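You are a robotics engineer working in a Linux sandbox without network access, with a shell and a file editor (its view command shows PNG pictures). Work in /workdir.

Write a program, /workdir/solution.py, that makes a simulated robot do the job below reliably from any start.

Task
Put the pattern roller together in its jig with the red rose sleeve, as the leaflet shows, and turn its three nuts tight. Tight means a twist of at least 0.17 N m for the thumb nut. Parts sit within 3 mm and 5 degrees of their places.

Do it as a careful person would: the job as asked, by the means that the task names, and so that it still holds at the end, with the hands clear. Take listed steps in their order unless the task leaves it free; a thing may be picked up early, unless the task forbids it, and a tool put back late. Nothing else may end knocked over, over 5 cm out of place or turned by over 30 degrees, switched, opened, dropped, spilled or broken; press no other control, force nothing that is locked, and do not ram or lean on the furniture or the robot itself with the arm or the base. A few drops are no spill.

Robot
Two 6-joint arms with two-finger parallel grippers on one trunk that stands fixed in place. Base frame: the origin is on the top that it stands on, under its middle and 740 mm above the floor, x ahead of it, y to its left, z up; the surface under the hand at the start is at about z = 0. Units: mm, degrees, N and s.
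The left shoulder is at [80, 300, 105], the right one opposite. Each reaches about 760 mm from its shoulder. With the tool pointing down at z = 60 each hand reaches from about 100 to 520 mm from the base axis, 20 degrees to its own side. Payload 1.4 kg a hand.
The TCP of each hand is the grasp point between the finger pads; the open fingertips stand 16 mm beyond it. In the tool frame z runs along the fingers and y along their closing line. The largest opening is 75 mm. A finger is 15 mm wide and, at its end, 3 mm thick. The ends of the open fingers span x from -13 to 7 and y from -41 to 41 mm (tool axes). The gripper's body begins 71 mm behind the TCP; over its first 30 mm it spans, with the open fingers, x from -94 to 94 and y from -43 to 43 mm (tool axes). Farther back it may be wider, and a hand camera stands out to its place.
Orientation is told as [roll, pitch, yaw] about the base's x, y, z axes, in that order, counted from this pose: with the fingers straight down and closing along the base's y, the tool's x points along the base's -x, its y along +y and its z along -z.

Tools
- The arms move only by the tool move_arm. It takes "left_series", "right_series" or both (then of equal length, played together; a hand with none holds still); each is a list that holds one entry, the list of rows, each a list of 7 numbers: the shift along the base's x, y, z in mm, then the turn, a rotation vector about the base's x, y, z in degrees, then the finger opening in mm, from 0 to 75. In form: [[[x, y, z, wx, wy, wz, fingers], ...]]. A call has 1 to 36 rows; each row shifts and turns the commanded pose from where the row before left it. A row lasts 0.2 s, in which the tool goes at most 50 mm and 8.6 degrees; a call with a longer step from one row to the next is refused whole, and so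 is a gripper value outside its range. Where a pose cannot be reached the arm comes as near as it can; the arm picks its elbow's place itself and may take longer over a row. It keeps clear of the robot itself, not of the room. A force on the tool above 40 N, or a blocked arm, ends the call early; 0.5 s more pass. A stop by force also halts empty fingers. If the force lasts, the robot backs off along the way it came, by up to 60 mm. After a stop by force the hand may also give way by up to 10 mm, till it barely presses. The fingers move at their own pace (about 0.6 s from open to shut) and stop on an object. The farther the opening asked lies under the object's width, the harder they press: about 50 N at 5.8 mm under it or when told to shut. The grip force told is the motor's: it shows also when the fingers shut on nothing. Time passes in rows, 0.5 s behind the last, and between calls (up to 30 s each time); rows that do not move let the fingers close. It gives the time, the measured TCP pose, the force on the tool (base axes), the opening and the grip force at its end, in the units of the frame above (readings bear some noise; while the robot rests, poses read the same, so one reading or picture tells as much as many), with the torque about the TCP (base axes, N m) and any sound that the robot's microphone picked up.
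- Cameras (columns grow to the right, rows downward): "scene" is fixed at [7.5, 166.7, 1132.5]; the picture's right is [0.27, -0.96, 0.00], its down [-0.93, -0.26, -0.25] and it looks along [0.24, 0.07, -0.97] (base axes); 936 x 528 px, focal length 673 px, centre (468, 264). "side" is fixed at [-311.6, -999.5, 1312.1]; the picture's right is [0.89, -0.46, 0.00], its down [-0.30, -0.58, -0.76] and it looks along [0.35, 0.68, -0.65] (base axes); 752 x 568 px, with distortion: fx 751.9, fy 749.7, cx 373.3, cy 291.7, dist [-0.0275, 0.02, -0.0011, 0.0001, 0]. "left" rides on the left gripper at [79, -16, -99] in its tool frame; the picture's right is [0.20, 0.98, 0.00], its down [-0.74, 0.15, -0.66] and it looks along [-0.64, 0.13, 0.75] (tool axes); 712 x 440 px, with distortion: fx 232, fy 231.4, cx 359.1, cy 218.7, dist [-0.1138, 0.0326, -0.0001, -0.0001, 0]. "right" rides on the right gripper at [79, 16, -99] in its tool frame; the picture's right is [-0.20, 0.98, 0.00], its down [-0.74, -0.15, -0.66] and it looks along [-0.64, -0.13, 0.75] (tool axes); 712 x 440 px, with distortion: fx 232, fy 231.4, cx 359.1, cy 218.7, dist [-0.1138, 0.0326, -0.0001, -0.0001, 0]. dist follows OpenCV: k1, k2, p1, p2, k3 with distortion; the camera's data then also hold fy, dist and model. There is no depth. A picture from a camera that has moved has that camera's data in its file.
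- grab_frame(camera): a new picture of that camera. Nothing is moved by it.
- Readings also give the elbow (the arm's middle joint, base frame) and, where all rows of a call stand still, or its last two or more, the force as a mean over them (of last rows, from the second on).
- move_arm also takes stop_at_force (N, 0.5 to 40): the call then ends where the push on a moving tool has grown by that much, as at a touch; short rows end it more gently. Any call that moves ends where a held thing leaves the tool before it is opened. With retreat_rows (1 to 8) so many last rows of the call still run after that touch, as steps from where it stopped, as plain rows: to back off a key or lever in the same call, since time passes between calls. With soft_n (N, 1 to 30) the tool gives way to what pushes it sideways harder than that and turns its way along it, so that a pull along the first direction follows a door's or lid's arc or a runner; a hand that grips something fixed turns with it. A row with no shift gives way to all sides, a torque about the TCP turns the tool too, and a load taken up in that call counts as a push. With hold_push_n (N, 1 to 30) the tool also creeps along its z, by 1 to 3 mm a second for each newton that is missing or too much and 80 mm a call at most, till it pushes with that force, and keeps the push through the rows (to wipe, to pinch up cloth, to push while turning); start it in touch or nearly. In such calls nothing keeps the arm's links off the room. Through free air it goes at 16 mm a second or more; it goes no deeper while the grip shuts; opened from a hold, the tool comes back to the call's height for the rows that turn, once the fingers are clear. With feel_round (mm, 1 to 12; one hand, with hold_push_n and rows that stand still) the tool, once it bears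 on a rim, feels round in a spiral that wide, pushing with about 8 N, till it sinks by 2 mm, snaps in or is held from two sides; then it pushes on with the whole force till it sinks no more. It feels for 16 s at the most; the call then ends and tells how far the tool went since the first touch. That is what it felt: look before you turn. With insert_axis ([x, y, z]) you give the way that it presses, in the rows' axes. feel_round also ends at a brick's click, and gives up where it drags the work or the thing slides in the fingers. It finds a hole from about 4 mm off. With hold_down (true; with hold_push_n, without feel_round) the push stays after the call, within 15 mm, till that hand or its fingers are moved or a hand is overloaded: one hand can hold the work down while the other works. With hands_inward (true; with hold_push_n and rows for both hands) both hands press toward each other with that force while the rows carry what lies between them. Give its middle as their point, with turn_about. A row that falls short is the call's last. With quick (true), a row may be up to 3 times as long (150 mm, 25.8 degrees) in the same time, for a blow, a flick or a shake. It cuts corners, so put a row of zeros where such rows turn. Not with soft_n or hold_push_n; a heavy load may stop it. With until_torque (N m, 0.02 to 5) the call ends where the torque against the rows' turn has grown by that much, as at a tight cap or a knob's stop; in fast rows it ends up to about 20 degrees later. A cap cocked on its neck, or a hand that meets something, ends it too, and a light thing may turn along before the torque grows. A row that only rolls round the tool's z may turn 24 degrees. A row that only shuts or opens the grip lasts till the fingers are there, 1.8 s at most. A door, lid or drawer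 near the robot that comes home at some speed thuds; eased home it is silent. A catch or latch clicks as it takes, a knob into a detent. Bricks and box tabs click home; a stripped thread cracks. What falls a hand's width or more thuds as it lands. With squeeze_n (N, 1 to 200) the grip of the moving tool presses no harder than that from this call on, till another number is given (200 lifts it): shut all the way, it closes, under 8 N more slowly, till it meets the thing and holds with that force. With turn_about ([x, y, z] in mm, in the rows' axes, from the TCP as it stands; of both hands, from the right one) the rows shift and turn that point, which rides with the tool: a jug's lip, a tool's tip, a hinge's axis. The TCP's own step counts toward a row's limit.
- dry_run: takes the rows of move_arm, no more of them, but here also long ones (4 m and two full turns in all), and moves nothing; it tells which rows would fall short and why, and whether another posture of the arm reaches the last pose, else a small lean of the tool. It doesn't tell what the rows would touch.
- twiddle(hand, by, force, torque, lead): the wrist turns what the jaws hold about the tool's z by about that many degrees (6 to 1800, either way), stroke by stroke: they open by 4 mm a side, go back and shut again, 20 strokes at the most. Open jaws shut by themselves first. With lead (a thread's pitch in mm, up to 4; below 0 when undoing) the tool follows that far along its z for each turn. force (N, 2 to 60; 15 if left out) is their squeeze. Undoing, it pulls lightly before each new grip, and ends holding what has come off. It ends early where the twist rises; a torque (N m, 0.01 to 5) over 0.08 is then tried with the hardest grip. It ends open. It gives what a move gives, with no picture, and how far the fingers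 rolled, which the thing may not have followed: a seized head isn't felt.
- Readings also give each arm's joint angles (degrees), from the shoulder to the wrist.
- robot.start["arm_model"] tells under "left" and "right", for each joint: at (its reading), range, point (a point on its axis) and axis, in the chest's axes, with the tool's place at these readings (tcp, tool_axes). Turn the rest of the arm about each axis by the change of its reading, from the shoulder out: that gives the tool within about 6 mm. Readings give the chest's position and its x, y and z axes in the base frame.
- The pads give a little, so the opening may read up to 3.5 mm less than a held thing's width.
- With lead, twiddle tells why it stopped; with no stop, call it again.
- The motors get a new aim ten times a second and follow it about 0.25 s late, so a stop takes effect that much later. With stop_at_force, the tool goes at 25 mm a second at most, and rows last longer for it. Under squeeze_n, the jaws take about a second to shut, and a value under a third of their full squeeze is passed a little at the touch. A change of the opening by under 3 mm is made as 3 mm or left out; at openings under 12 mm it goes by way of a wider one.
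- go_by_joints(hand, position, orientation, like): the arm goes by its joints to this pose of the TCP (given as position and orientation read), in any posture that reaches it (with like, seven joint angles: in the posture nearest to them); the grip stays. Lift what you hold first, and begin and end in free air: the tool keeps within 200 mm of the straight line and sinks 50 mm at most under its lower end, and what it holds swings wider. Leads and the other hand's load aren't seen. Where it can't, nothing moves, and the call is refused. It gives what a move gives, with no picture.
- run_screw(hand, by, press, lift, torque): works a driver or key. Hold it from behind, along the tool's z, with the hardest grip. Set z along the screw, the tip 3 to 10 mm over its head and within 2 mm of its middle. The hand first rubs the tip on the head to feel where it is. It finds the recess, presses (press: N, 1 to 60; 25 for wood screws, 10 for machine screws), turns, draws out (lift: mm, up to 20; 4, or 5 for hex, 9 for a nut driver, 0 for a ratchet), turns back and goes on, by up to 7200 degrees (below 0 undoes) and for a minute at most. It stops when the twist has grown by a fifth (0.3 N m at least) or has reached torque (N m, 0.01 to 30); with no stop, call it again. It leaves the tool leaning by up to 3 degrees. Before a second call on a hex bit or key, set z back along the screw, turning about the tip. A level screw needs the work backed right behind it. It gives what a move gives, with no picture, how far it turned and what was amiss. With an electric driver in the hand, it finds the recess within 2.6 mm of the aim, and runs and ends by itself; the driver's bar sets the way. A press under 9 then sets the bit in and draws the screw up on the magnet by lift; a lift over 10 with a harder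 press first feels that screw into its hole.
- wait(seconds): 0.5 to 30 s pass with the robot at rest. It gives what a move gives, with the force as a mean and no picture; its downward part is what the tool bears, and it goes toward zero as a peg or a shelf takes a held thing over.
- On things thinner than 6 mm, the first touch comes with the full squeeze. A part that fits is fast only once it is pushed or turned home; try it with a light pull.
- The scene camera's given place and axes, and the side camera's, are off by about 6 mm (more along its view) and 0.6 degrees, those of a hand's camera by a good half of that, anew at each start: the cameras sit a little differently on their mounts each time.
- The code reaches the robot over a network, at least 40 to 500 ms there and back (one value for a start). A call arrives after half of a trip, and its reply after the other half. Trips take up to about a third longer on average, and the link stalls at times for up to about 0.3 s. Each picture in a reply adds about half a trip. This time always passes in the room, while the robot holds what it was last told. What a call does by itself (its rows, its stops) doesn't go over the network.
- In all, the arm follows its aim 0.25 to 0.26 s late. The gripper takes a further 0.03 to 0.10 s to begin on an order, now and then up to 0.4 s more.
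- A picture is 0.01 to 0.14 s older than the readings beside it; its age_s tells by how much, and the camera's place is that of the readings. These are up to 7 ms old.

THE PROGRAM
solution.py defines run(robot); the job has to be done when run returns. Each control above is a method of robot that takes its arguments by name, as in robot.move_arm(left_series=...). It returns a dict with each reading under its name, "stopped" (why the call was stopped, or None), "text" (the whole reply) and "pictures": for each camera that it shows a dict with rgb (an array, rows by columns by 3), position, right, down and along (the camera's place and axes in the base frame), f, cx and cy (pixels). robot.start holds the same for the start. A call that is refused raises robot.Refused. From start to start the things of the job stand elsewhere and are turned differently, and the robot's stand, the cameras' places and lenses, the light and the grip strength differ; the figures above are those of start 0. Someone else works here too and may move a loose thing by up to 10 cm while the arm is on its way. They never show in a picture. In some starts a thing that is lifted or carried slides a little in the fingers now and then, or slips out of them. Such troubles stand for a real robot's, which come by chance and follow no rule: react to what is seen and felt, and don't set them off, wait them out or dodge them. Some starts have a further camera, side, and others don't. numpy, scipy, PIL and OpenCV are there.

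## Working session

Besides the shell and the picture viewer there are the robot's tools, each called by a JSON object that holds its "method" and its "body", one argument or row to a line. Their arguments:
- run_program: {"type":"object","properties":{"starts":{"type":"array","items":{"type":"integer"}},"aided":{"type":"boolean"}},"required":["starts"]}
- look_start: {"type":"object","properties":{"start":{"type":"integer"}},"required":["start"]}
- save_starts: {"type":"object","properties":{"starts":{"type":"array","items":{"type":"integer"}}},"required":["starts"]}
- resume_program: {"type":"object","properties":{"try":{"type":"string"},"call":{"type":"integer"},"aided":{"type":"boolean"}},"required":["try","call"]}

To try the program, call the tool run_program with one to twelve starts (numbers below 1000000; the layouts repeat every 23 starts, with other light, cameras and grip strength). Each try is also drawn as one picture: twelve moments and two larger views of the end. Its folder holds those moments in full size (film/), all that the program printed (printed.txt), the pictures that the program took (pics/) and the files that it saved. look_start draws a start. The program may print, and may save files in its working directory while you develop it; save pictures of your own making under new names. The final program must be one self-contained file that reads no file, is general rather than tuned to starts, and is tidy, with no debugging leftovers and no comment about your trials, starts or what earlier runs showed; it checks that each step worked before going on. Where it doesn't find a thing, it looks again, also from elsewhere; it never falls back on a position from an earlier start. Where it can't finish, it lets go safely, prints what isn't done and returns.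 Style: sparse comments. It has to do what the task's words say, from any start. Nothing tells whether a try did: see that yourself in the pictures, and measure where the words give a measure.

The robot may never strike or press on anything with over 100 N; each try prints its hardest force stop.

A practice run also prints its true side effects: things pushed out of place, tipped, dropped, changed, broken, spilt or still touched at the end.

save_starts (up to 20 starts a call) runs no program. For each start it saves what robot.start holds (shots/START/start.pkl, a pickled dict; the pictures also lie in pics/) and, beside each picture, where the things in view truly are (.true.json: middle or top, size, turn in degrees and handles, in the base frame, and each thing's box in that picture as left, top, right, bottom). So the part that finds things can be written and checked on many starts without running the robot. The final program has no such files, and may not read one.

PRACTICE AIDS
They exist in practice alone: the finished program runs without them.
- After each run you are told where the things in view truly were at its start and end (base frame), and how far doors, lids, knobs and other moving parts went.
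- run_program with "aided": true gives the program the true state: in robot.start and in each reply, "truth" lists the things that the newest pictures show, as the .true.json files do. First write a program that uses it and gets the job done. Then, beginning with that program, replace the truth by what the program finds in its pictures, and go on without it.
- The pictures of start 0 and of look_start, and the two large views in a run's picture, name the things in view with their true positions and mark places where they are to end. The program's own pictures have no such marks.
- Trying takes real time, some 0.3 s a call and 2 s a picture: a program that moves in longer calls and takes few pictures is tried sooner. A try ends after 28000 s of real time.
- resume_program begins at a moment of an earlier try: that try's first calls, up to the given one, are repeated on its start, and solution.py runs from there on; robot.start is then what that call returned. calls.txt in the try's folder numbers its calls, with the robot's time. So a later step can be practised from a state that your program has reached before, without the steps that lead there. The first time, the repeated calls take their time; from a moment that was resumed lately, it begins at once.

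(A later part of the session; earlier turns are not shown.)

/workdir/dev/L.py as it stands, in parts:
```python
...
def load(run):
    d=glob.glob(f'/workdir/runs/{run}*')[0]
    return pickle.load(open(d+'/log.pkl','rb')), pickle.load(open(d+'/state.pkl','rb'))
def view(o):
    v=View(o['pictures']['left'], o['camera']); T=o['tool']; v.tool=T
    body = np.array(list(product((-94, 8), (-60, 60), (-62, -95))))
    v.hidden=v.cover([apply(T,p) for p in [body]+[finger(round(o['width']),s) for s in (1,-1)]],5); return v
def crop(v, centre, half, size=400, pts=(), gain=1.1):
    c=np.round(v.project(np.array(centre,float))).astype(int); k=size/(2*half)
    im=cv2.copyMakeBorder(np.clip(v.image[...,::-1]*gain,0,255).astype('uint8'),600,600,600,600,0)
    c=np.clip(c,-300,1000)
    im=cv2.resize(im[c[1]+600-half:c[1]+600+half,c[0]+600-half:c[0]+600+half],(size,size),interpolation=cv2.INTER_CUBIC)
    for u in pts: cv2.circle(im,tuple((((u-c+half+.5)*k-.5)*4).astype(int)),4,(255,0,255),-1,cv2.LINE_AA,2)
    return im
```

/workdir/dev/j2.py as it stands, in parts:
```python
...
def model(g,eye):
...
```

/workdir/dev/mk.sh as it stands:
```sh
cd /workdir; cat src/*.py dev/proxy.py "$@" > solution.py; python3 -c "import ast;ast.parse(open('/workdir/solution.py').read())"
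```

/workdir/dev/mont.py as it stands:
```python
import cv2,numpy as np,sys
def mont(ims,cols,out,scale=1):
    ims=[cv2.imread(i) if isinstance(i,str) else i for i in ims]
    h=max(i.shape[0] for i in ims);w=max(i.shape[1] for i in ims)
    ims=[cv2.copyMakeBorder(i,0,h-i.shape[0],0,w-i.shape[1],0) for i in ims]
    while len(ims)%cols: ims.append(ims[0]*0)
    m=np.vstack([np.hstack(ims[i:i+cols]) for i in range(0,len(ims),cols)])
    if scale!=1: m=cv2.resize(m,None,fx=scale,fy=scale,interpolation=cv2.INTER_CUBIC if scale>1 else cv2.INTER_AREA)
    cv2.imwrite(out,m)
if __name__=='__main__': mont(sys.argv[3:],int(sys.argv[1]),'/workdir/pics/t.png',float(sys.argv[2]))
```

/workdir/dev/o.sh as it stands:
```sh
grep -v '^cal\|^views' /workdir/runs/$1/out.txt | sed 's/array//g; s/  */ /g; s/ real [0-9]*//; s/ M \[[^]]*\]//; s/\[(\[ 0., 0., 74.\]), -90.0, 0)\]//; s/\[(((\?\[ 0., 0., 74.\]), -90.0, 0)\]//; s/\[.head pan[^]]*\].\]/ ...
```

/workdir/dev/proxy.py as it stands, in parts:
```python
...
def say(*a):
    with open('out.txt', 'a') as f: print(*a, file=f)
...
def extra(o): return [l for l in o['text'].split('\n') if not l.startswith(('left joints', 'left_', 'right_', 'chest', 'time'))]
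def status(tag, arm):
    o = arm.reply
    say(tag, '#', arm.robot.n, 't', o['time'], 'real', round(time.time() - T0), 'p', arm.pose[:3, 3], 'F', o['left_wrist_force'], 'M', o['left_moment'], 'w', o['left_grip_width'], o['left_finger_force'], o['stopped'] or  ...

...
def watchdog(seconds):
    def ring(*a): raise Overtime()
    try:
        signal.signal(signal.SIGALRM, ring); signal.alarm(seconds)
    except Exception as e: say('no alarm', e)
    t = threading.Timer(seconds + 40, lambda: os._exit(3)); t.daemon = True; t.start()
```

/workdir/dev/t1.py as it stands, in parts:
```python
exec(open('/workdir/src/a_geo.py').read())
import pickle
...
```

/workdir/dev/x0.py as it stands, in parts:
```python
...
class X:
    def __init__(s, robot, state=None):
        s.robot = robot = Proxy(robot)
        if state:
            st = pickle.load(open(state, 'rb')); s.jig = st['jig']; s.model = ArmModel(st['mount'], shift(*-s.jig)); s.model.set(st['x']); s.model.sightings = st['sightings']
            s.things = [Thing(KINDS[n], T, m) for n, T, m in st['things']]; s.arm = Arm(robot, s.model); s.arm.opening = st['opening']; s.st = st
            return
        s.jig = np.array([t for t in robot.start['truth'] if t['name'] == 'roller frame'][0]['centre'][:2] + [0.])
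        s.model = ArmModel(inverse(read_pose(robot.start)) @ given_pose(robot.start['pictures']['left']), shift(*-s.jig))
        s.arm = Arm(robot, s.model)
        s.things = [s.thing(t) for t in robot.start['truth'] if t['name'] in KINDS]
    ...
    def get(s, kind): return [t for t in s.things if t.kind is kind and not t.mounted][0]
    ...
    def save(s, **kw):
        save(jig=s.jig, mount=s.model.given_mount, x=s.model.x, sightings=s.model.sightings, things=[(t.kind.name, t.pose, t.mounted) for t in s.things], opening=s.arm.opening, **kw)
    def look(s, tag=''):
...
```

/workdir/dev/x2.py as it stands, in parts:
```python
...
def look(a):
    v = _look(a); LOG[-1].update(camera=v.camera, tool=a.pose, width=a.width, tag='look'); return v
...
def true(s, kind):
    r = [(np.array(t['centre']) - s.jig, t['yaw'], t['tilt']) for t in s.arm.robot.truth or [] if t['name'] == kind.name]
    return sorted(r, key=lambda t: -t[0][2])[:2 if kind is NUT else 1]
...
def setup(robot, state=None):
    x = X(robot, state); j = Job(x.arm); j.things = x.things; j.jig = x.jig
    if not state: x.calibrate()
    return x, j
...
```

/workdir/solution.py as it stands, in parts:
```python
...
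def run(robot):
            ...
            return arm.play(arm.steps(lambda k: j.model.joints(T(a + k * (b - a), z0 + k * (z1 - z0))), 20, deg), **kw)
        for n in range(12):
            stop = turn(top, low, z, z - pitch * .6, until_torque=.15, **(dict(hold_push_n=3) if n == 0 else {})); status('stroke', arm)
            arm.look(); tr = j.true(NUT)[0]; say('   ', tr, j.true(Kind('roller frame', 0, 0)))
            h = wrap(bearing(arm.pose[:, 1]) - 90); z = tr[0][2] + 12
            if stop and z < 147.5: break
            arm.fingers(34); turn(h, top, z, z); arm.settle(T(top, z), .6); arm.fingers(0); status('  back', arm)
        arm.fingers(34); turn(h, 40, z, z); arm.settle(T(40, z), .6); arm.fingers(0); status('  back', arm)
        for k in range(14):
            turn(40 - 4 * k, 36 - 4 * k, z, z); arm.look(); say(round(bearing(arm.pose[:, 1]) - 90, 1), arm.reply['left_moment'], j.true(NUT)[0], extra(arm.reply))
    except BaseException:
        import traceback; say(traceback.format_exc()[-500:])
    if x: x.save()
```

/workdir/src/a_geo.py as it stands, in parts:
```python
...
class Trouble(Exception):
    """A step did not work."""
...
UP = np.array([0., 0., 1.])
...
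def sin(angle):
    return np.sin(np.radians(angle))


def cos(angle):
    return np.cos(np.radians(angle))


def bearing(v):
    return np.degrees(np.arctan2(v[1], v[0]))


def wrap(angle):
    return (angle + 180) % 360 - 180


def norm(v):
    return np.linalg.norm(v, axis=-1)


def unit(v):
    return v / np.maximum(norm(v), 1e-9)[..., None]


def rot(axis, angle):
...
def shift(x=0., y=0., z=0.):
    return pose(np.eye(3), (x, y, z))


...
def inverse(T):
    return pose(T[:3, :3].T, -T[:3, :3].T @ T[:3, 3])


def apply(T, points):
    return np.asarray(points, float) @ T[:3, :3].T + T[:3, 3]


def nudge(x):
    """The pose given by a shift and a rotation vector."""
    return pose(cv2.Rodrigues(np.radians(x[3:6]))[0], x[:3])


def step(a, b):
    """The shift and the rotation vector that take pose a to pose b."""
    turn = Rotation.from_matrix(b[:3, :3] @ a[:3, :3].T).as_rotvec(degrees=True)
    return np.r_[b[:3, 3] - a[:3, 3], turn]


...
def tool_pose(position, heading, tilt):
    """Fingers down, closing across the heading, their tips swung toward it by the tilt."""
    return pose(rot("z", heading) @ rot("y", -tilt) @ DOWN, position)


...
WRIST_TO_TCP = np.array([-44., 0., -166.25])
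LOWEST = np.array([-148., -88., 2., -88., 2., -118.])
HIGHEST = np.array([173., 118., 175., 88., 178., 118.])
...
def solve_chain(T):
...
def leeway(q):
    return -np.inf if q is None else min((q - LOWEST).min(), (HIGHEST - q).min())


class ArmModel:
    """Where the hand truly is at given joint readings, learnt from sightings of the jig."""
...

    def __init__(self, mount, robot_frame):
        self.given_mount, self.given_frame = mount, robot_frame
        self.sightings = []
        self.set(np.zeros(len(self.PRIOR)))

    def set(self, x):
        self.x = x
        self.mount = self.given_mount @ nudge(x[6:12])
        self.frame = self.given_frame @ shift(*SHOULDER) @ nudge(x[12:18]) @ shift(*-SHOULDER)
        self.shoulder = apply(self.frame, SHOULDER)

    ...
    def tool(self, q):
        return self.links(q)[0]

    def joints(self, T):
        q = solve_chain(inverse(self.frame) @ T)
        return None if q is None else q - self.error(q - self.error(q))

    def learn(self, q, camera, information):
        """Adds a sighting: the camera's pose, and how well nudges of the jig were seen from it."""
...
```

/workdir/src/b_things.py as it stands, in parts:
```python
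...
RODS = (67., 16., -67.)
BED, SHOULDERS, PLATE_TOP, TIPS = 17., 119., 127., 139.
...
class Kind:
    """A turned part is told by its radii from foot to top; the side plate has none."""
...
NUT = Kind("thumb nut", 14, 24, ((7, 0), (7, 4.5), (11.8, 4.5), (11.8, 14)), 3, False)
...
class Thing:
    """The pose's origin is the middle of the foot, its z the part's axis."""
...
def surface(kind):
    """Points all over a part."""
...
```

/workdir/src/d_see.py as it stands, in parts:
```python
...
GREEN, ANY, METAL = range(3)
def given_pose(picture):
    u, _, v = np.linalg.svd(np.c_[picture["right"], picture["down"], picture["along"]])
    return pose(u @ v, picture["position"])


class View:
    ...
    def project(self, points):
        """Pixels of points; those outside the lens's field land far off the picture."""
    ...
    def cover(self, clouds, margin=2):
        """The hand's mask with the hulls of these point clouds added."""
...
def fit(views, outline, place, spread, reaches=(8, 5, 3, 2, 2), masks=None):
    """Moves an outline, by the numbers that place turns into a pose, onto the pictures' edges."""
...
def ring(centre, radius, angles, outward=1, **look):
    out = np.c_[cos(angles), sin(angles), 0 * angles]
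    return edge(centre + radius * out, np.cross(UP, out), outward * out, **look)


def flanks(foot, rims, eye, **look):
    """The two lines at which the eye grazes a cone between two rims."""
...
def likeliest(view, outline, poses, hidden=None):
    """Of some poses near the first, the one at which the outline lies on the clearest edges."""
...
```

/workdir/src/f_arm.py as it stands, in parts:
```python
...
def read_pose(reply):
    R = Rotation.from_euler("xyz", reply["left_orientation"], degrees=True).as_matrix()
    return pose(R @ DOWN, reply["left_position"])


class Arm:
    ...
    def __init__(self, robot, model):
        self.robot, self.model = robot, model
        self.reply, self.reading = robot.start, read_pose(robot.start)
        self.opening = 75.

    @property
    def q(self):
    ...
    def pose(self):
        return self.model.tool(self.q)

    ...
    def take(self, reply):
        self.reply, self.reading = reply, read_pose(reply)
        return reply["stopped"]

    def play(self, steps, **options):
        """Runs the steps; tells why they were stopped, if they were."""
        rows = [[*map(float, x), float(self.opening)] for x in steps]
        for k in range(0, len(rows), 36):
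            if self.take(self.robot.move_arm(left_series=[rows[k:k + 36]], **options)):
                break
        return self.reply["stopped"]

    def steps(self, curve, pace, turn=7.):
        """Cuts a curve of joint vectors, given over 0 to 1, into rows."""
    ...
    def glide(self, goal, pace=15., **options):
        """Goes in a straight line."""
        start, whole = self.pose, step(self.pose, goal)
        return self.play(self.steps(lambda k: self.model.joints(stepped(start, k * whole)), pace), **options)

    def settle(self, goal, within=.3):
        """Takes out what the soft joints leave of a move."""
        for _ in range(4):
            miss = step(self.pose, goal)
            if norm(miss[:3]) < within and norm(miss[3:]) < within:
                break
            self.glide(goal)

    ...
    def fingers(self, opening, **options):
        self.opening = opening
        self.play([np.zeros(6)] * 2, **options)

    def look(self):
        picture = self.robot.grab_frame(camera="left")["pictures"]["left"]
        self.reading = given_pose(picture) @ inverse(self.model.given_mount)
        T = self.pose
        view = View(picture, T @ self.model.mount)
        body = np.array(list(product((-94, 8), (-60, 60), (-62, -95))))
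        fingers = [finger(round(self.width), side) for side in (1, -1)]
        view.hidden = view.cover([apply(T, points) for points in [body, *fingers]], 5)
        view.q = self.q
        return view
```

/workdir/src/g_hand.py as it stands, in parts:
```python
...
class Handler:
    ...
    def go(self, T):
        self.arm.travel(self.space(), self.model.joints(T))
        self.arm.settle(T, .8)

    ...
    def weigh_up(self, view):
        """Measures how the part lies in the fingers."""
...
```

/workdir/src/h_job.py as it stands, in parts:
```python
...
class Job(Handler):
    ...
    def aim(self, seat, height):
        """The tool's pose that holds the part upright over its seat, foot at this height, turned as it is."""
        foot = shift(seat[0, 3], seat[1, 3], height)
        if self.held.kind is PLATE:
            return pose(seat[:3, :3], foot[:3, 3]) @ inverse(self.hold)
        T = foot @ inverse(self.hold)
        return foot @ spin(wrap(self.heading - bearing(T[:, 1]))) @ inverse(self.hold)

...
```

```bash
cd /workdir; cat > dev/r3.py <<'E'
exec(open('/workdir/dev/L.py').read())
NOM=pose(Rotation.from_euler('ZXY',[78.31,-41.05,0],degrees=True).as_matrix(),[79,-16.35,-99.55])
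for run in ('013_start4','013_start9','012_start18','012_start4','012_start9'):
    L,st=load(run); Q=[];last=None
    for o in L:
        if 'left_position' in o and o['call']!='grab_frame': last=o
        if o.get('tag')=='cal': Q.append((solve_chain(read_pose(last))+np.array(last['left_joint angles'])[[0,1,3,4,5,6]])/2)
    S=st['sightings']; 
    Q=[min(Q,key=lambda q:norm(q-s[0])) for s in S]
    for name,mount,qs,pr,prr in (('old',st['mount'],[s[0] for s in S],3,.5),('new',NOM,Q,3,.5),('tight',NOM,Q,.2,.5),('tight2',NOM,Q,.2,.05)):
        m=ArmModel(mount,shift(*-st['jig'])); m.PRIOR=m.PRIOR.copy(); m.PRIOR[6:9]=pr; m.PRIOR[9:12]=prr
        for q,(_,c,w) in zip(qs,S):
            m.learn(q,c,np.eye(6)); m.sightings[-1]=(q,c,w)
        m.sightings.pop(); m.learn(q,c,np.linalg.inv(np.linalg.inv(w.T@w)-np.diag(np.square([.2, .2, .2, .06, .06, .06]))))
        m.sightings.pop(); m.learn(q,c,np.linalg.inv(np.linalg.inv(w.T@w)-np.diag(np.square([.2, .2, .2, .06, .06, .06]))))
        r=np.array([step(np.eye(4),m.tool(q)@m.mount@inverse(c)) for q,c,w in m.sightings]); chi=sum(norm(w@x)**2 for x,(_,_,w) in zip(r,m.sightings))
        print(run,name,len(S),r.std(0),round(chi),m.x[:6],m.x[6:12],m.x[12:18],m.x[18:])
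E
python3 dev/r3.py
```

```text
Traceback (most recent call last):
  File "/workdir/dev/r3.py", line 9, in <module>
    Q=[min(Q,key=lambda q:norm(q-s[0])) for s in S]
       ~~~^^^^^^^^^^^^^^^^^^^^^^^^^^^^^
ValueError: min() iterable argument is empty
```

```bash
cd /workdir; sed -i "s/if o.get('tag')=='cal':/if o['call']=='grab_frame':/" dev/r3.py; python3 dev/r3.py | sed 's/  */ /g'
```

```text
013_start4 old 10 [0.28 0.44 0.34 0.14 0.21 0.14] 97 [-0.26 0.58 0.42 2.18 -0.05 -0.56] [ 2.63 -1.55 5.82 -0.3 0.25 0. ] [11.47 0.51 -4.39 -0.13 -1.18 0.04] [ 0.45 0.12 -0.36 -0.58]
013_start4 new 10 [0.45 0.48 0.53 0.14 0.21 0.15] 151 [-0.24 0.56 0.23 2.06 -0.05 -0.54] [ 2.66 -1.65 6.04 -0.3 0.25 0. ] [11.12 -1.09 -3.52 -0.08 -1.23 0.03] [ 0.63 0.4 -0.5 -0.5 ]
013_start4 tight 10 [0.43 0.57 0.68 0.18 0.37 0.19] 241 [-0.29 0.35 0.15 2.19 -0.09 -1.8 ] [ 0.03 0.63 0.81 -0.57 1.05 -0.87] [12.16 -0.57 -8.61 -0.31 -0.96 0.04] [0.61 0.48 0.21 0.37]
013_start4 tight2 10 [0.54 0.69 0.75 0.25 0.26 0.18] 258 [-0.28 0.29 -0.16 2.73 -0.04 -0.68] [ 1.58 1.21 1.3 -0.39 0.37 0.02] [ 12.28 -0.7 -10.07 -0.39 -0.85 0.04] [0.52 0.22 0.5 0.28]
013_start9 old 10 [0.22 0.29 0.35 0.1 0.16 0.09] 41 [ 0.92 0.66 0.13 0.96 3.57 -1.1 ] [ 1.94 -1.47 0.37 0.13 0.01 -0.12] [ 2.61 -3.54 0.25 -0.21 -0.87 -0.13] [ 0.49 -0.15 -0.48 -0.83]
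013_start9 new 10 [0.23 0.28 0.31 0.09 0.15 0.08] 40 [ 0.93 0.66 0.1 0.91 3.52 -1.05] [ 2.01 -1.37 0.34 0.12 -0. -0.14] [ 4.36 -3.95 0.9 -0.26 -0.82 -0.13] [ 0.49 -0.08 -0.42 -0.72]
013_start9 tight 10 [0.24 0.27 0.32 0.12 0.18 0.08] 50 [ 0.95 0.58 0.11 0.93 3.54 -1.83] [ 0.1 -0.33 -0.18 0.22 0.55 -0.74] [ 4.53 -3.94 0.1 -0.24 -0.74 -0.13] [ 0.46 -0.09 -0.3 -0.58]
013_start9 tight2 10 [0.22 0.28 0.47 0.14 0.17 0.11] 70 [ 0.98 0.78 -0.38 1.28 3.54 -1.02] [ 0.89 -0.46 -0.33 0.14 0.12 -0.05] [ 4.6 -3.62 -1.77 -0.33 -0.78 -0.14] [ 0.43 -0.06 -0.22 -0.54]
012_start18 old 10 [0.39 0.48 0.66 0.15 0.18 0.09] 111 [ 0.43 0.56 1.42 -4.35 1.51 0.68] [ 0.01 0.33 6.74 -0.32 -0.12 -0.15] [-13.86 -1.93 5.36 -0.34 -1.14 -0.06] [ 0.5 -0.04 -0.74 -0.41]
012_start18 new 10 [0.4 0.53 0.53 0.15 0.19 0.08] 110 [ 0.45 0.61 1.11 -4.16 1.56 0.68] [-0.01 0.81 6.16 -0.3 -0.13 -0.16] [-13.45 -0.03 3.89 -0.24 -1.23 -0.06] [ 0.54 0.06 -0.62 -0.37]
012_start18 tight 10 [0.64 0.61 0.48 0.25 0.47 0.12] 354 [ 0.4 0.79 1.5 -4.73 1.53 0.44] [-0.09 1.07 1.08 -0.83 -0.04 -0.35] [-12.61 0.16 2.86 -0.26 -1.19 -0.06] [ 0.47 0.24 -0.24 0.11]
012_start18 tight2 10 [0.82 0.79 0.54 0.19 0.27 0.08] 323 [ 0.34 0.71 1.2 -4.16 1.52 0.58] [-0.07 1.83 1.72 -0.52 -0.12 -0.12] [-12.18 -0.21 1.35 -0.34 -1.13 -0.05] [ 0.43 -0.03 0.01 -0.12]
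012_start4 old 10 [0.17 0.25 0.33 0.14 0.26 0.11] 82 [-0.29 0.62 -0.07 2.68 -0.02 -0.57] [ 2.61 -1.51 5.94 -0.3 0.23 -0.01] [11.95 0.6 -6.24 -0.15 -1.25 0.04] [ 0.25 0.15 -0.15 -0.66]
012_start4 new 10 [0.26 0.27 0.39 0.13 0.28 0.11] 95 [-0.28 0.64 0. 2.63 -0.01 -0.55] [ 2.76 -1.61 6.23 -0.31 0.21 -0.05] [11.6 -0.9 -5.76 -0.08 -1.32 0.04] [ 0.3 0.08 -0.29 -0.6 ]
012_start4 tight 10 [0.3 0.33 0.49 0.18 0.43 0.15] 192 [-0.32 0.4 -0.11 2.82 -0.04 -1.88] [ 0.03 0.68 0.85 -0.6 1.05 -0.99] [ 12.82 -0.28 -11.17 -0.32 -1.06 0.05] [0.25 0.16 0.48 0.24]
012_start4 tight2 10 [0.5 0.44 0.66 0.24 0.32 0.14] 212 [-0.29 0.35 -0.34 3.26 0. -0.65] [ 1.64 1.3 1.39 -0.41 0.34 -0.02] [ 12.91 -0.27 -12.12 -0.4 -0.94 0.04] [ 0.15 -0.08 0.71 0.13]
012_start9 old 10 [0.29 0.3 0.35 0.13 0.15 0.08] 37 [ 0.89 0.62 0. 1.16 3.57 -1.12] [ 1.87 -1.05 -0.95 0.03 0. -0.12] [ 3.19 -3.82 -1.36 -0.16 -0.72 -0.12] [ 0.38 -0.21 -0.3 -0.63]
012_start9 new 10 [0.38 0.4 0.37 0.14 0.15 0.09] 47 [ 0.85 0.59 0.13 1.11 3.5 -1.12] [ 1.78 -1.11 -1.03 0.05 -0.01 -0.12] [ 5.18 -4.44 -0.85 -0.22 -0.7 -0.12] [ 0.32 -0.33 -0.42 -0.65]
012_start9 tight 10 [0.38 0.39 0.43 0.22 0.22 0.06] 65 [ 0.87 0.54 0.05 1.17 3.52 -1.8 ] [ 0.1 -0.46 -0.35 0.22 0.47 -0.67] [ 5.12 -4.39 -0.87 -0.22 -0.71 -0.12] [ 0.31 -0.29 -0.43 -0.69]
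012_start9 tight2 10 [0.36 0.38 0.57 0.21 0.2 0.1 ] 77 [ 0.9 0.72 -0.41 1.49 3.52 -1.08] [ 0.8 -0.61 -0.51 0.14 0.1 -0.05] [ 5.19 -4.1 -2.58 -0.3 -0.74 -0.13] [ 0.29 -0.25 -0.35 -0.65]
```

```bash
cd /workdir; python3 - <<'E'
import re
s=open('src/f_arm.py').read()
s=s.replace('''        self.reply, self.reading = robot.start, read_pose(robot.start)
        self.opening = 75.
''','''        self.reply, self.reading = robot.start, read_pose(robot.start)
        self.opening = 75.
        self.camera_offset = robot.start["pictures"]["left"]["position"] - (self.reading @ MOUNT)[:3, 3]
''')
s=s.replace("self.reading = given_pose(picture) @ inverse(self.model.given_mount)","self.reading = shift(*-self.camera_offset) @ given_pose(picture) @ inverse(MOUNT)")
open('src/f_arm.py','w').write(s)
s=open('src/a_geo.py').read()
s=s.replace('''LOWEST =''','''MOUNT = pose(rot("z", 78.31) @ rot("x", -41.05), [79, -16.35, -99.55])
LOWEST =''',1)
s=s.replace('''    def __init__(self, mount, robot_frame):
        self.given_mount, self.given_frame = mount, robot_frame
''','''    def __init__(self, robot_frame):
        self.given_frame = robot_frame
''').replace("self.given_mount @ nudge","MOUNT @ nudge")
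open('src/a_geo.py','w').write(s)
s=open('dev/x0.py').read()
s=s.replace("s.model = ArmModel(st['mount'], shift(*-s.jig)); s.model.set(st['x'])","s.model = ArmModel(shift(*-s.jig)); s.model.set(st['x'])")
s=s.replace("ArmModel(inverse(read_pose(robot.start)) @ given_pose(robot.start['pictures']['left']), shift(*-s.jig))","ArmModel(shift(*-s.jig))").replace("mount=s.model.given_mount, ","")
open('dev/x0.py','w').write(s)
E
cat > dev/r4.py <<'E'
exec(open('/workdir/dev/L.py').read())
L,st=load('013_start4'); c=np.array([-0.49,-1.8,0.6]); m=ArmModel(shift(*-st['jig']))
Q=[solve_chain(shift(*-c)@given_pose(o['pictures']['left'])@inverse(MOUNT)) for o in L if o['call']=='grab_frame']
for q0,cam,w in st['sightings']:
    q=min(Q,key=lambda q:norm(q-q0)); m.learn(q,cam,np.linalg.inv(np.linalg.inv(w.T@w)-np.diag(np.square([.2, .2, .2, .06, .06, .06]))))
r=np.array([step(np.eye(4),m.tool(q)@m.mount@inverse(c)) for q,c,w in m.sightings]); print(r.std(0),sum(norm(w@x)**2 for x,(_,_,w) in zip(r,m.sightings)),m.x)
st['x']=m.x; st['sightings']=m.sightings; pickle.dump(st,open('/workdir/dev/s4.pkl','wb'))
L2,_=load('014_start4'); print(list(L2[0]), list(L2[0]['pictures']))
E
python3 dev/r4.py
cat > dev/x3.py <<'E'
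def stud_outline(eye):
    foot = np.zeros(3)
    return np.vstack(flanks(foot, ((3, PLATE_TOP + 2), (3, TIPS - 1.5)), eye, gap=1.) + [ring(138.5 * UP, 3.06, bearing(-eye) + np.linspace(-70, 70, 9), sort=METAL)])
def run(robot):
    watchdog(420); x = None
    try:
        x, j = setup(robot, '/workdir/dev/s4.pkl'); arm = j.arm; arm.opening = 43; arm.camera_offset = np.array([-0.49,-1.8,0.6]); arm.reading = read_pose(robot.start)
        j.things = [t for t in j.things if t.kind is not NUT] + [Thing(NUT, shift(*p)) for p in ((-29, -133), (-122, -173), (124, 10))]
        seat = shift(0, 16, PLATE_TOP); t = j.things[-3]
        j.take(t, seat)
        j.heading = bearing(seat[:3, 3] - j.model.shoulder) + 90
        j.go(j.aim(seat, TIPS + 25))
        for h in (25, 18):
            arm.settle(j.aim(seat, TIPS + h)); v = arm.look(); j.weigh_up(v)
            hidden = v.cover([apply(t.pose, surface(NUT))], 1)
            for y in (67, -67, 16):
                T = likeliest(v, stud_outline, [shift(a, y + b) for a, b in sorted(product(np.arange(-4, 4.1, .8), repeat=2), key=norm)], hidden)
                f = fit([v], stud_outline, lambda x: shift(*x) @ T, [1.5, 1.5], (3, 2, 2), [hidden]); say('stud', h, f.pose[:2, 3], f.count, f.share)
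            if h == 25: placed = f.pose
        arm.settle(j.aim(placed, TIPS + 3)); j.weigh_up(arm.look())
        for dx, dy in [(0, 0)] + [(1.3 * cos(a), 1.3 * sin(a)) for a in range(0, 360, 60)]:
            P = shift(dx, dy) @ placed; arm.settle(j.aim(P, TIPS + 2))
            stop = arm.glide(j.aim(P, 130), 2, stop_at_force=5); foot = arm.pose @ j.hold; status(f'lower {foot[:3, 3]}', arm)
            if foot[2, 3] < 136.5: break
        else: raise Trouble('no entry')
        j.weigh_up(arm.look())
        centre = (arm.pose @ j.hold)[:2, 3]; off = j.hold[:2, 3]; say('centre', centre, off)
        T = lambda h, z: tool_pose([*centre, z], h, 0) @ shift(*-off)
        hs = [h for h in range(-180, 180, 2) if leeway(j.model.joints(T(h, 148))) > 3]
        z = arm.pose[2, 3]; top, low = hs[-1], hs[0]
        def turn(a, b, z0, z1, deg=8.3, **kw):
            return arm.play(arm.steps(lambda k: j.model.joints(T(a + k * (b - a), z0 + k * (z1 - z0))), 20, deg), **kw)
        head = lambda: wrap(bearing(arm.pose[:, 1]) - 90)
        for n in range(13):
            stop = turn(head(), low, z, z - (top - low) / 360, until_torque=.12); status('stroke', arm)
            arm.look(); tr = j.true(NUT)[0]; say('   ', round(head()), arm.reply['left_moment'], tr, j.true(Kind('roller frame', 0, 0)))
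            if tr[0][2] < 100: raise Trouble('dropped')
            if stop and tr[0][2] < 135.5: break
            arm.fingers(44); z0 = arm.pose[2, 3]; z = 148; turn(head(), top, z0, z, 16, quick=True); status('  back', arm); arm.settle(T(top, z), .6); arm.fingers(0, squeeze_n=12); status('  shut', arm)
        say('call', arm.robot.n)
        for sq in (12, 25, 200):
            arm.fingers(44); turn(head(), 40, z, z); arm.settle(T(40, z), .6); arm.fingers(0, squeeze_n=sq); status('  shut', arm)
            for k in range(7):
                turn(40 - 3 * k, 37 - 3 * k, z, z); m = arm.reply['left_moment']; arm.look(); say(round(head(), 1), m, j.true(NUT)[0], [e for e in extra(arm.reply) if 'heard' in e])
    except BaseException:
        import traceback; say(traceback.format_exc()[-500:])
    if x: x.save()
E
sed -i 's/^        self.camera_offset = robot.start\["pictures"\]\["left"\].*/        self.camera_offset = (robot.start["pictures"]["left"]["position"] - (self.reading @ MOUNT)[:3, 3]) if "left" in robot.start["pictures"] else 0/' src/f_arm.py
sh dev/mk.sh dev/x0.py dev/x2.py dev/x3.py
```

```text
[0.27 0.44 0.37 0.13 0.21 0.14] 98.30353548500365 [-0.25  0.6   0.41  2.21 -0.03 -0.55  2.66 -1.62  5.87 -0.3   0.24 -0.01 10.95 -1.25 -3.82 -0.13 -1.19  0.04  0.45  0.09 -0.37 -0.57]
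['stopped', 'text', 'time', 'left_position', 'left_orientation', 'left_wrist_force', 'left_moment', 'left_grip_width', 'left_finger_force', 'left_joint angles', 'left_elbow', 'right_position', 'right_orientation', 'right_wrist_force', 'right_moment', 'right_grip_width', 'right_finger_force', 'right_joint angles', 'right_elbow', 'chest position', 'chest axes', 'taken', 'truth', 'pictures', 'arm_model', 'call', 'n'] ['left']
```

{"method": "resume_program", "body": {
  "try": "013_start4",
  "call": 219,
  "aided": true
}}

```text
start 4: the program ran to its end; ended at 347 s after 14 calls; force stops 0; side effects: roller nut is still touched; picture: runs/015_start4/film.png
truly, at the start (base frame, mm): wooden core middle [241.0, 373.0, 50.0], turned -121.0 degrees; rose sleeve middle [317.0, 568.0, 48.0], turned -143.0 degrees; foam roller middle [148.0, 583.0, 50.0], turned -41.0 degrees; wooden handle middle [195.0, 300.0, 51.0], turned 109.0 degrees; side plate middle [411.0, 218.0, 18.0], turned -86.0 degrees; thumb nut middle [296.0, 267.0, 7.0], turned -102.0 degrees; thumb nut middle [203.0, 227.0, 7.0], turned 18.0 degrees; thumb nut middle [449.0, 410.0, 7.0], turned 106.0 degrees; plate rest middle [411.0, 218.0, 7.0], turned -86.0 degrees; roller frame middle [325.0, 400.0, 74.0], turned -90.0 degrees; door leaflet middle [614.0, -290.0, 133.0], turned -90.0 degrees; corner rose middle [385.0, 100.0, 10.0], turned -87.0 degrees; corner rose middle [450.0, 100.0, 10.0], turned -92.0 degrees; roller leaflet middle [607.0, 413.0, 133.0], turned -90.0 degrees; short beading strip middle [275.0, 95.0, 8.0], turned -91.0 degrees; long beading strip middle [345.0, -68.0, 8.0], turned 0.0 degrees
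truly, at the end (base frame, mm): rose sleeve middle [324.0, 468.0, 69.0], turned -158.0 degrees; foam roller middle [324.0, 416.0, 67.0], turned -39.0 degrees; wooden handle middle [325.0, 332.0, 68.0], turned 88.0 degrees; side plate middle [324.0, 399.0, 123.0], turned -90.0 degrees; thumb nut middle [296.0, 267.0, 42.0], turned -102.0 degrees; thumb nut middle [203.0, 227.0, 7.0], turned 18.0 degrees; thumb nut middle [449.0, 410.0, 7.0], turned 106.0 degrees; plate rest middle [411.0, 218.0, 7.0], turned -86.0 degrees; roller frame middle [325.0, 400.0, 74.0], turned -90.0 degrees; short beading strip middle [275.0, 95.0, 8.0], turned -91.0 degrees; corner rose middle [385.0, 100.0, 10.0], turned -87.0 degrees; door leaflet middle [614.0, -290.0, 133.0], turned -90.0 degrees; corner rose middle [450.0, 100.0, 10.0], turned -92.0 degrees; short beading strip middle [275.0, 40.0, 8.0], turned -88.0 degrees; corner rose middle [385.0, 38.0, 10.0], turned -94.0 degrees; long beading strip middle [345.0, -68.0, 8.0], turned 0.0 degrees
```

```bash
cd /workdir; sh dev/o.sh $(ls runs | tail -1) 150
```

```text
take thumb nut [ -29. -133. 0.] grip [ 0. 0. 19.] 0 40 [ 18.8 -1.9 130.6 49.1 89.8 -70.9]
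 check thumb nut 71 0.84 [ 0.9 1.1 0. 0. 0. -0. ]
 shut # 12 t 345.2 p [ -28.9 -130.1 19.2] F [-1.2, 0.5, 0.0] w 22.4 57.4 
 hold 34 0.87 [ 0.3 -0.2 0.4 -0. -0.7 0. ] mid [ -27.4 -132. 41.9] lean 0.6 [(([ -29., -133., 42.]), -102.0, 0), (([-122., -173., 7.]), 18.0, 0)]

 ~~~~^^^^^^^^^^^^^^^^^^^^^^^^
 File "solution.py", line 772, in go
 self.arm.travel(self.space(), self.model.joints(T))
 ~~~~~~~~~~~~~~~^^^^^^^^^^^^^^^^^^^^^^^^^^^^^^^^^^^^
 File "solution.py", line 702, in travel
 rows += self.steps(lambda k: a + k * (b - a), 24.) + [np.zeros(6)]
 ~~~~~~~~~~^^^^^^^^^^^^^^^^^^^^^^^^^^^^^^^^
 File "solution.py", line 676, in steps
 raise Trouble("a pose is out of the arm's reach")
<run_path>.Trouble: a pose is out of the arm's reach
```

```bash
cd /workdir; cat > dev/r5.py <<'E'
exec(open('/workdir/dev/L.py').read())
for jig in ((325,400),(325,200),(325,350),(325,450),(275,450)):
    m=ArmModel(shift(-jig[0],-jig[1]))
    for y in RODS:
        out=bearing(np.array([0,y,0])-m.shoulder)
        print(jig,y,[(h,max([z for z in range(100,230) if leeway(m.joints(tool_pose([0,y,z],out+h,0)))>0],default=0)) for h in (-110,-60,0,60,110)], m.joints(tool_pose([0,y,160],out,0)))
E
python3 dev/r5.py
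```

```text
(325, 400) 67.0 [(-110, 177), (-60, 170), (0, 164), (60, 170), (110, 177)] [-32.22  19.79  73.27  86.94  90.     0.  ]
(325, 400) 16.0 [(-110, 179), (-60, 176), (0, 171), (60, 176), (110, 179)] [-23.64  14.05  80.78  85.17  90.    -0.  ]
(325, 400) -67.0 [(-110, 179), (-60, 179), (0, 176), (60, 179), (110, 179)] [-7.1   8.97 86.93 84.1  90.    0.  ]
(325, 200) 67.0 [(-110, 179), (-60, 179), (0, 176), (60, 179), (110, 179)] [ 7.1   8.97 86.93 84.1  90.   -0.  ]
(325, 200) 16.0 [(-110, 180), (-60, 177), (0, 174), (60, 177), (110, 180)] [17.59 11.45 83.99 84.56 90.   -0.  ]
(325, 200) -67.0 [(-110, 177), (-60, 170), (0, 164), (60, 170), (110, 177)] [32.22 19.79 73.27 86.94 90.   -0.  ]
(325, 350) 67.0 [(-110, 179), (-60, 175), (0, 171), (60, 175), (110, 179)] [-23.82  14.14  80.66  85.19  90.    -0.  ]
(325, 350) 16.0 [(-110, 180), (-60, 178), (0, 175), (60, 178), (110, 180)] [-13.99  10.34  85.33  84.34  90.     0.  ]
(325, 350) -67.0 [(-110, 179), (-60, 179), (0, 176), (60, 179), (110, 179)] [ 3.67  8.64 87.32 84.04 90.   -0.  ]
(325, 450) 67.0 [(-110, 172), (-60, 160), (0, 151), (60, 160), (110, 172)] [-39.31  27.47  62.3   90.24  90.    -0.  ]
(325, 450) 16.0 [(-110, 178), (-60, 170), (0, 164), (60, 170), (110, 178)] [-32.06  19.66  73.45  86.89  90.     0.  ]
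(325, 450) -67.0 [(-110, 180), (-60, 177), (0, 174), (60, 177), (110, 180)] [-17.39  11.38  84.07  84.55  90.    -0.  ]
(275, 450) 67.0 [(-110, 178), (-60, 172), (0, 166), (60, 172), (110, 178)] [-45.27  17.89  75.82  86.29  90.     0.  ]
(275, 450) 16.0 [(-110, 180), (-60, 178), (0, 175), (60, 178), (110, 180)] [-37.67  10.    85.72  84.28  90.     0.  ]
(275, 450) -67.0 [(-110, 175), (-60, 179), (0, 180), (60, 179), (110, 175)] [-21.11   0.91  95.73  83.36  90.    -0.  ]
```

```bash
cd /workdir; python3 - <<'E'
s=open('dev/x3.py').read()
s=s.replace('''def run(robot):''','''def within_reach(j, T, pivot):
    axis = np.cross(unit((pivot - j.model.shoulder) * [1, 1, 0]), UP)
    for angle in np.arange(0, 25, .5):
        swung = shift(*pivot) @ nudge(np.r_[0, 0, 0, angle * axis]) @ shift(*-pivot) @ T
        q = j.model.joints(swung)
        if q is not None and q[3] < HIGHEST[3] - 1: break
    return swung
def run(robot):''')
s=s.replace("j.go(j.aim(seat, TIPS + 25))","hov = lambda h: within_reach(j, j.aim(seat, TIPS + h), np.array([0, 16, TIPS + h])); j.go(hov(25))")
s=s.replace("arm.settle(j.aim(seat, TIPS + h));","arm.settle(hov(h));")
s=s.replace("            stop = turn(head(), low,","            stop = n and turn(head(), low,").replace("range(13)","range(14)")
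open('dev/x3.py','w').write(s)
E
sh dev/mk.sh dev/x0.py dev/x2.py dev/x3.py
```

```text
(no output)
```

{"method": "resume_program", "body": {
  "try": "013_start4",
  "call": 219,
  "aided": true
}}

```text
start 4: the program ran to its end; ended at 612 s after 186 calls; force stops 0; side effects: roller nut is still touched; picture: runs/016_start4/film.png
truly, at the start (base frame, mm): wooden core middle [241.0, 373.0, 50.0], turned -121.0 degrees; rose sleeve middle [317.0, 568.0, 48.0], turned -143.0 degrees; foam roller middle [148.0, 583.0, 50.0], turned -41.0 degrees; wooden handle middle [195.0, 300.0, 51.0], turned 109.0 degrees; side plate middle [411.0, 218.0, 18.0], turned -86.0 degrees; thumb nut middle [296.0, 267.0, 7.0], turned -102.0 degrees; thumb nut middle [203.0, 227.0, 7.0], turned 18.0 degrees; thumb nut middle [449.0, 410.0, 7.0], turned 106.0 degrees; plate rest middle [411.0, 218.0, 7.0], turned -86.0 degrees; roller frame middle [325.0, 400.0, 74.0], turned -90.0 degrees; door leaflet middle [614.0, -290.0, 133.0], turned -90.0 degrees; corner rose middle [385.0, 100.0, 10.0], turned -87.0 degrees; corner rose middle [450.0, 100.0, 10.0], turned -92.0 degrees; roller leaflet middle [607.0, 413.0, 133.0], turned -90.0 degrees; short beading strip middle [275.0, 95.0, 8.0], turned -91.0 degrees; long beading strip middle [345.0, -68.0, 8.0], turned 0.0 degrees
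truly, at the end (base frame, mm): rose sleeve middle [325.0, 467.0, 69.0], turned -158.0 degrees; foam roller middle [325.0, 415.0, 67.0], turned -39.0 degrees; wooden handle middle [325.0, 332.0, 68.0], turned 88.0 degrees; side plate middle [325.0, 398.0, 124.0], turned -91.0 degrees; thumb nut middle [325.0, 415.0, 134.0], turned -16.0 degrees; thumb nut middle [203.0, 227.0, 7.0], turned 18.0 degrees; thumb nut middle [449.0, 410.0, 7.0], turned 106.0 degrees; roller frame middle [325.0, 399.0, 74.0], turned -91.0 degrees; door leaflet middle [614.0, -290.0, 133.0], turned -90.0 degrees; plate rest middle [411.0, 218.0, 7.0], turned -86.0 degrees; long beading strip middle [345.0, -68.0, 8.0], turned 0.0 degrees; roller leaflet middle [607.0, 413.0, 133.0], turned -90.0 degrees; ribbed sleeve middle [395.0, 670.0, 48.0], turned 0.0 degrees; knob holder middle [435.0, -575.0, 13.0], turned -90.0 degrees; long beading strip middle [345.0, -20.0, 8.0], turned 2.0 degrees; cork block middle [285.0, -575.0, 20.0], turned 2.0 degrees
```

```bash
cd /workdir; sh dev/o.sh $(ls runs | tail -1) 150
```

```text
take thumb nut [ -29. -133. 0.] grip [ 0. 0. 19.] 0 40 [ 18.8 -1.9 130.6 49.1 89.8 -70.9]
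 check thumb nut 71 0.84 [ 1. 1.5 0.1 0. 0. -0. ]
 shut # 13 t 346.2 p [ -28.9 -132. 18.2] F [2.3, -0.5, 0.4] w 22.4 56.8 
 hold 35 0.92 [-0.5 -0.5 0.2 -0.1 -0.4 -0. ] mid [ -27.5 -132.6 44. ] lean 0.6 [(([ -29., -134., 44.]), -102.0, 0), (([-122., -173., 7.]), 18.0, 0)]
 hold 37 0.97 [-0.6 -0.1 0.5 -0.1 -0.5 0. ] mid [ 0.7 16.1 170.8] lean 3.1 [(([ 0., 16., 171.]), 13.0, 2), (([-122., -173., 7.]), 18.0, 0)]
stud 25 [-0.3 66. ] 27 1.0
stud 25 [ -4.2 -65. ] 10 0.37037037037037035
stud 25 [-2.5 14.2] 23 0.8518518518518519
 hold 36 0.95 [-0.3 0.1 0.2 -0.1 -0.4 -0. ] mid [ -1. 16. 163.3] lean 1.8 [(([ -1., 15., 164.]), 13.0, 0), (([-122., -173., 7.]), 18.0, 0)]
stud 18 [-0.5 67.5] 27 1.0
stud 18 [ -1.8 -65.6] 12 0.4444444444444444
stud 18 [-0.9 16.5] 19 1.0
 hold 37 0.95 [-0.2 0.1 0.2 -0.1 -0.1 -0. ] mid [ -1.7 15.5 148. ] lean 0.2 [(([ -1., 15., 149.]), 13.0, 2), (([-122., -173., 7.]), 18.0, 0)]
lower [ -1.9 14. 138.8] # 36 t 370.9 p [ -2.4 13.5 158. ] F [-1.8, -0.4, -0.7] w 22.4 57.1 stopped in row 3 (left hand): the force on the tool changed
lower [ -1.8 13.9 138.7] # 41 t 376.4 p [ -2.1 13.4 158. ] F [1.0, 0.9, -0.2] w 22.4 57.2 stopped in row 4 (left hand): the force on the tool changed 
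lower [ -0.4 15.7 132.4] # 46 t 382.4 p [ -0.8 15. 151.6] F [-2.6, 0.0, -1.7] w 22.4 56.9 stopped in row 6 (left hand): the force on the tool changed 
 hold 38 0.97 [-0.1 -0.3 -0.1 -0. -0.7 0. ] mid [ -0.3 15.4 139.6] lean 0.9 [(([ -1., 16., 140.]), 13.0, 0), (([-122., -173., 7.]), 18.0, 0)]
centre [-0.2 15.5] [-1.2 0.3]
stroke # 47 t 382.4 p [ -0.8 15. 151.7] F [-2.6, 0.0, -1.7] w 22.4 56.9 stopped in row 6 (left hand): the force on the tool changed by as much as was 
 25 [0.16, 0.01, 0.01] (([ -1., 16., 140.]), 13.0, 0) [(([-1., -1., 74.]), -90.0, 0)]
 back # 50 t 386.9 p [ 0.7 13.6 149.1] F [1.6, 1.7, 2.1] w 44.2 0.0 
 shut # 52 t 390.4 p [ 0.4 15.3 147.9] F [-0.5, 1.0, -0.1] w 22.8 14.0 
stroke # 53 t 397.5 p [ -0.4 17.6 147. ] F [1.6, 1.5, 3.8] w 22.8 13.8 
 -98 [-0.1, -0.08, 0.05] (([ 0., 16., 140.]), 129.0, 0) 
 back # 56 t 403.2 p [ -0.1 16.1 147.6] F [2.4, 2.0, 1.8] w 43.8 0.1 
 shut # 58 t 406.6 p [ 0.7 15.1 148.7] F [0.1, 0.5, 0.1] w 22.8 15.9 
stroke # 59 t 413.8 p [ 0.3 16.2 147.8] F [-0.9, -1.1, 0.6] w 22.8 16.0 
 -98 [0.01, -0.1, 0.03] (([ 0., 16., 139.]), -114.0, 0) [(([ 0., -1., 74.]), -90.0, 0)]
 back # 62 t 419.7 p [ 1.7 15.2 149.6] F [1.2, 0.9, 1.4] w 43.8 0.1 
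 shut # 67 t 426.2 p [ 0.8 15.1 147.8] F [-0.2, -0.5, 0.5] w 23.2 8.0 
stroke # 68 t 433.8 p [ 0.5 17.9 147.1] F [1.3, 0.7, 1.7] w 22.8 10.7 
 -97 [0.02, -0.05, 0.05] (([ 0., 16., 138.]), 7.0, 0) 
 back # 71 t 439.4 p [ 1. 16.1 147.1] F [1.4, 1.0, 1.5] w 43.8 0.1 
 shut # 76 t 446.1 p [ 0.7 14.9 147.8] F [-0.1, -0.5, 0.1] w 22.8 14.3 
stroke # 77 t 453.6 p [ 0.6 17.4 147. ] F [1.3, 0.8, 0.8] w 22.8 14.7 
 -98 [-0.04, -0.09, 0.09] (([ 0., 16., 138.]), 126.0, 0) 
 back # 80 t 459.3 p [ 0.3 14.3 147.6] F [0.9, 0.8, 0.2] w 43.8 0.0 
 shut # 84 t 464.6 p [ 0.5 15.9 148.3] F [-1.8, -0.5, -0.5] w 22.8 14.1 
stroke # 85 t 471.5 p [ 0.6 17.7 147.3] F [2.7, -0.3, 1.2] w 22.8 13.5 
 -98 [0.02, 0.0, 0.03] (([ 0., 16., 137.]), -115.0, 0) 
 back # 88 t 477.2 p [ 2.5 16.3 148.5] F [1.5, 0.9, 0.6] w 43.8 0.1 
 shut # 91 t 481.8 p [ 1.5 15.7 148.4] F [0.7, 0.3, 0.6] w 23.0 15.4 
stroke # 92 t 489.4 p [ 1.3 18. 147.2] F [1.7, 0.8, 0.5] w 22.8 14.3 
 -98 [0.04, -0.05, 0.02] (([ 1., 16., 136.]), 7.0, 0) [(([ 0., 0., 74.]), -91.0, 0)]
 back # 95 t 495.0 p [ 1.7 16.2 147.9] F [1.3, 2.2, 0.7] w 43.8 0.0 
 shut # 98 t 499.7 p [ 1.1 15.6 147.5] F [-0.4, -0.3, 0.2] w 23.2 7.4 
stroke # 99 t 506.8 p [ 1.3 17.2 146.6] F [1.0, 0.5, 2.9] w 23.0 10.6 
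 -98 [-0.08, -0.08, 0.07] (([ 1., 16., 136.]), 128.0, 0) [(([ 0., 0., 74.]), -91.0, 0)]
 back # 102 t 512.5 p [ 2.3 16.7 147.6] F [1.2, 1.1, 0.3] w 44.0 0.1 
 shut # 106 t 517.8 p [ 1.7 15. 148.4] F [-0.1, -0.1, 1.0] w 22.8 13.9 
stroke # 107 t 525.0 p [ 0.7 17. 147.9] F [-2.4, -1.6, -0.1] w 22.8 13.7 
 -98 [0.04, -0.07, 0.06] (([ 0., 16., 135.]), -113.0, 0) [(([ 0., 0., 74.]), -91.0, 0)]
 back # 110 t 530.8 p [ 1.6 15. 147.7] F [-1.5, -0.5, -1.9] w 43.8 0.1 
 shut # 115 t 537.1 p [ 0.9 14.6 147.6] F [-0.4, 0.8, 0.2] w 22.8 14.4 
stroke # 116 t 545.5 p [ -0.4 16.6 146.7] F [1.8, 0.8, 2.6] w 22.8 14.4 
 -97 [0.04, 0.03, 0.09] (([ 0., 16., 134.]), 7.0, 0) [(([ 0., 0., 74.]), -91.0, 0)]
 back # 119 t 551.2 p [ 0.3 15.1 147.6] F [2.6, 1.4, 1.4] w 43.8 0.1 
 shut # 121 t 554.7 p [ 1.1 14.3 148.2] F [-0.2, 0.2, 0.4] w 22.8 13.9 
stroke # 122 t 556.0 p [ 0.8 14.7 148.2] F [0.9, 1.4, 2.3] w 22.8 14.0 stopped in row 3 (left hand): the torque grew by the amount asked; the commande
 140 [0.15, 0.0, -0.04] (([ 0., 16., 134.]), 4.0, 0) 
 shut # 130 t 567.6 p [ -0.5 14.9 147. ] F [-1.1, -0.7, 0.1] w 23.2 14.8 
37.9 [0.04, 0.0, 0.05] (([ 0., 16., 134.]), 3.0, 0) []
34.7 [0.02, 0.01, 0.11] (([ 0., 16., 134.]), 3.0, 0) []
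31.7 [0.04, 0.02, 0.08] (([ 0., 16., 134.]), 3.0, 0) []
28.6 [0.05, 0.02, 0.08] (([ 0., 16., 134.]), 3.0, 0) []
25.5 [-0.04, -0.02, 0.03] (([ 0., 16., 134.]), 3.0, 0) []
22.5 [-0.01, 0.04, 0.01] (([ 0., 16., 134.]), 3.0, 0) []
19.4 [-0.02, 0.07, 0.11] (([ 0., 16., 134.]), 3.0, 0) []
 shut # 151 t 585.6 p [ -0.7 14.5 147.9] F [0.1, 0.5, 0.4] w 22.8 20.9 
38.4 [0.06, -0.01, 0.14] (([ 0., 16., 134.]), 2.0, 0) []
35.1 [-0.09, 0.0, 0.19] (([ 0., 16., 134.]), 2.0, 0) []
32.0 [0.08, 0.02, 0.13] (([ 0., 16., 134.]), 2.0, 0) []
28.6 [0.04, 0.05, 0.16] (([ 0., 16., 134.]), 2.0, 0) []
26.0 [0.03, -0.01, 0.07] (([ 0., 16., 134.]), 2.0, 0) []
22.8 [0.01, 0.03, 0.08] (([ 0., 16., 134.]), 2.0, 0) []
19.6 [0.02, 0.07, 0.07] (([ 0., 16., 134.]), 2.0, 0) []
 shut # 172 t 602.6 p [ 0.8 16.1 148.1] F [1.5, 1.5, 1.2] w 22.4 57.2 
38.8 [0.19, -0.07, 0.19] (([ 0., 16., 135.]), 1.0, 0) []
35.8 [0.07, -0.06, 0.25] (([ 0., 16., 134.]), -2.0, 0) []
32.9 [-0.05, -0.06, 0.35] (([ 0., 16., 134.]), -5.0, 0) []
30.1 [-0.25, -0.07, 0.33] (([ 0., 16., 134.]), -8.0, 0) []
27.1 [-0.21, -0.03, 0.44] (([ 0., 16., 134.]), -11.0, 0) []
24.6 [-0.26, -0.02, 0.46] (([ 0., 15., 134.]), -13.0, 0) []
21.9 [-0.47, -0.05, 0.43] (([ 0., 15., 135.]), -16.0, 0) []
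```

```bash
cd /workdir; cat > dev/r6.py <<'E'
exec(open('/workdir/dev/L.py').read())
L,st=load('016_start4'); P=[o for o in L if o['call']=='grab_frame']
ims=[]
for o in P[2:5]:
    v=view(o)
    ims.append(crop(v,[0,0,133],130,450)); ims.append(crop(v,[0,16,135],30,450,pts=v.project(np.array([[0,16,139.],[0,16,127]]))))
mont(ims[::2]+ims[1::2],3,'/workdir/pics/t.png')
E
python3 dev/r6.py
```

```text
(no output)
```

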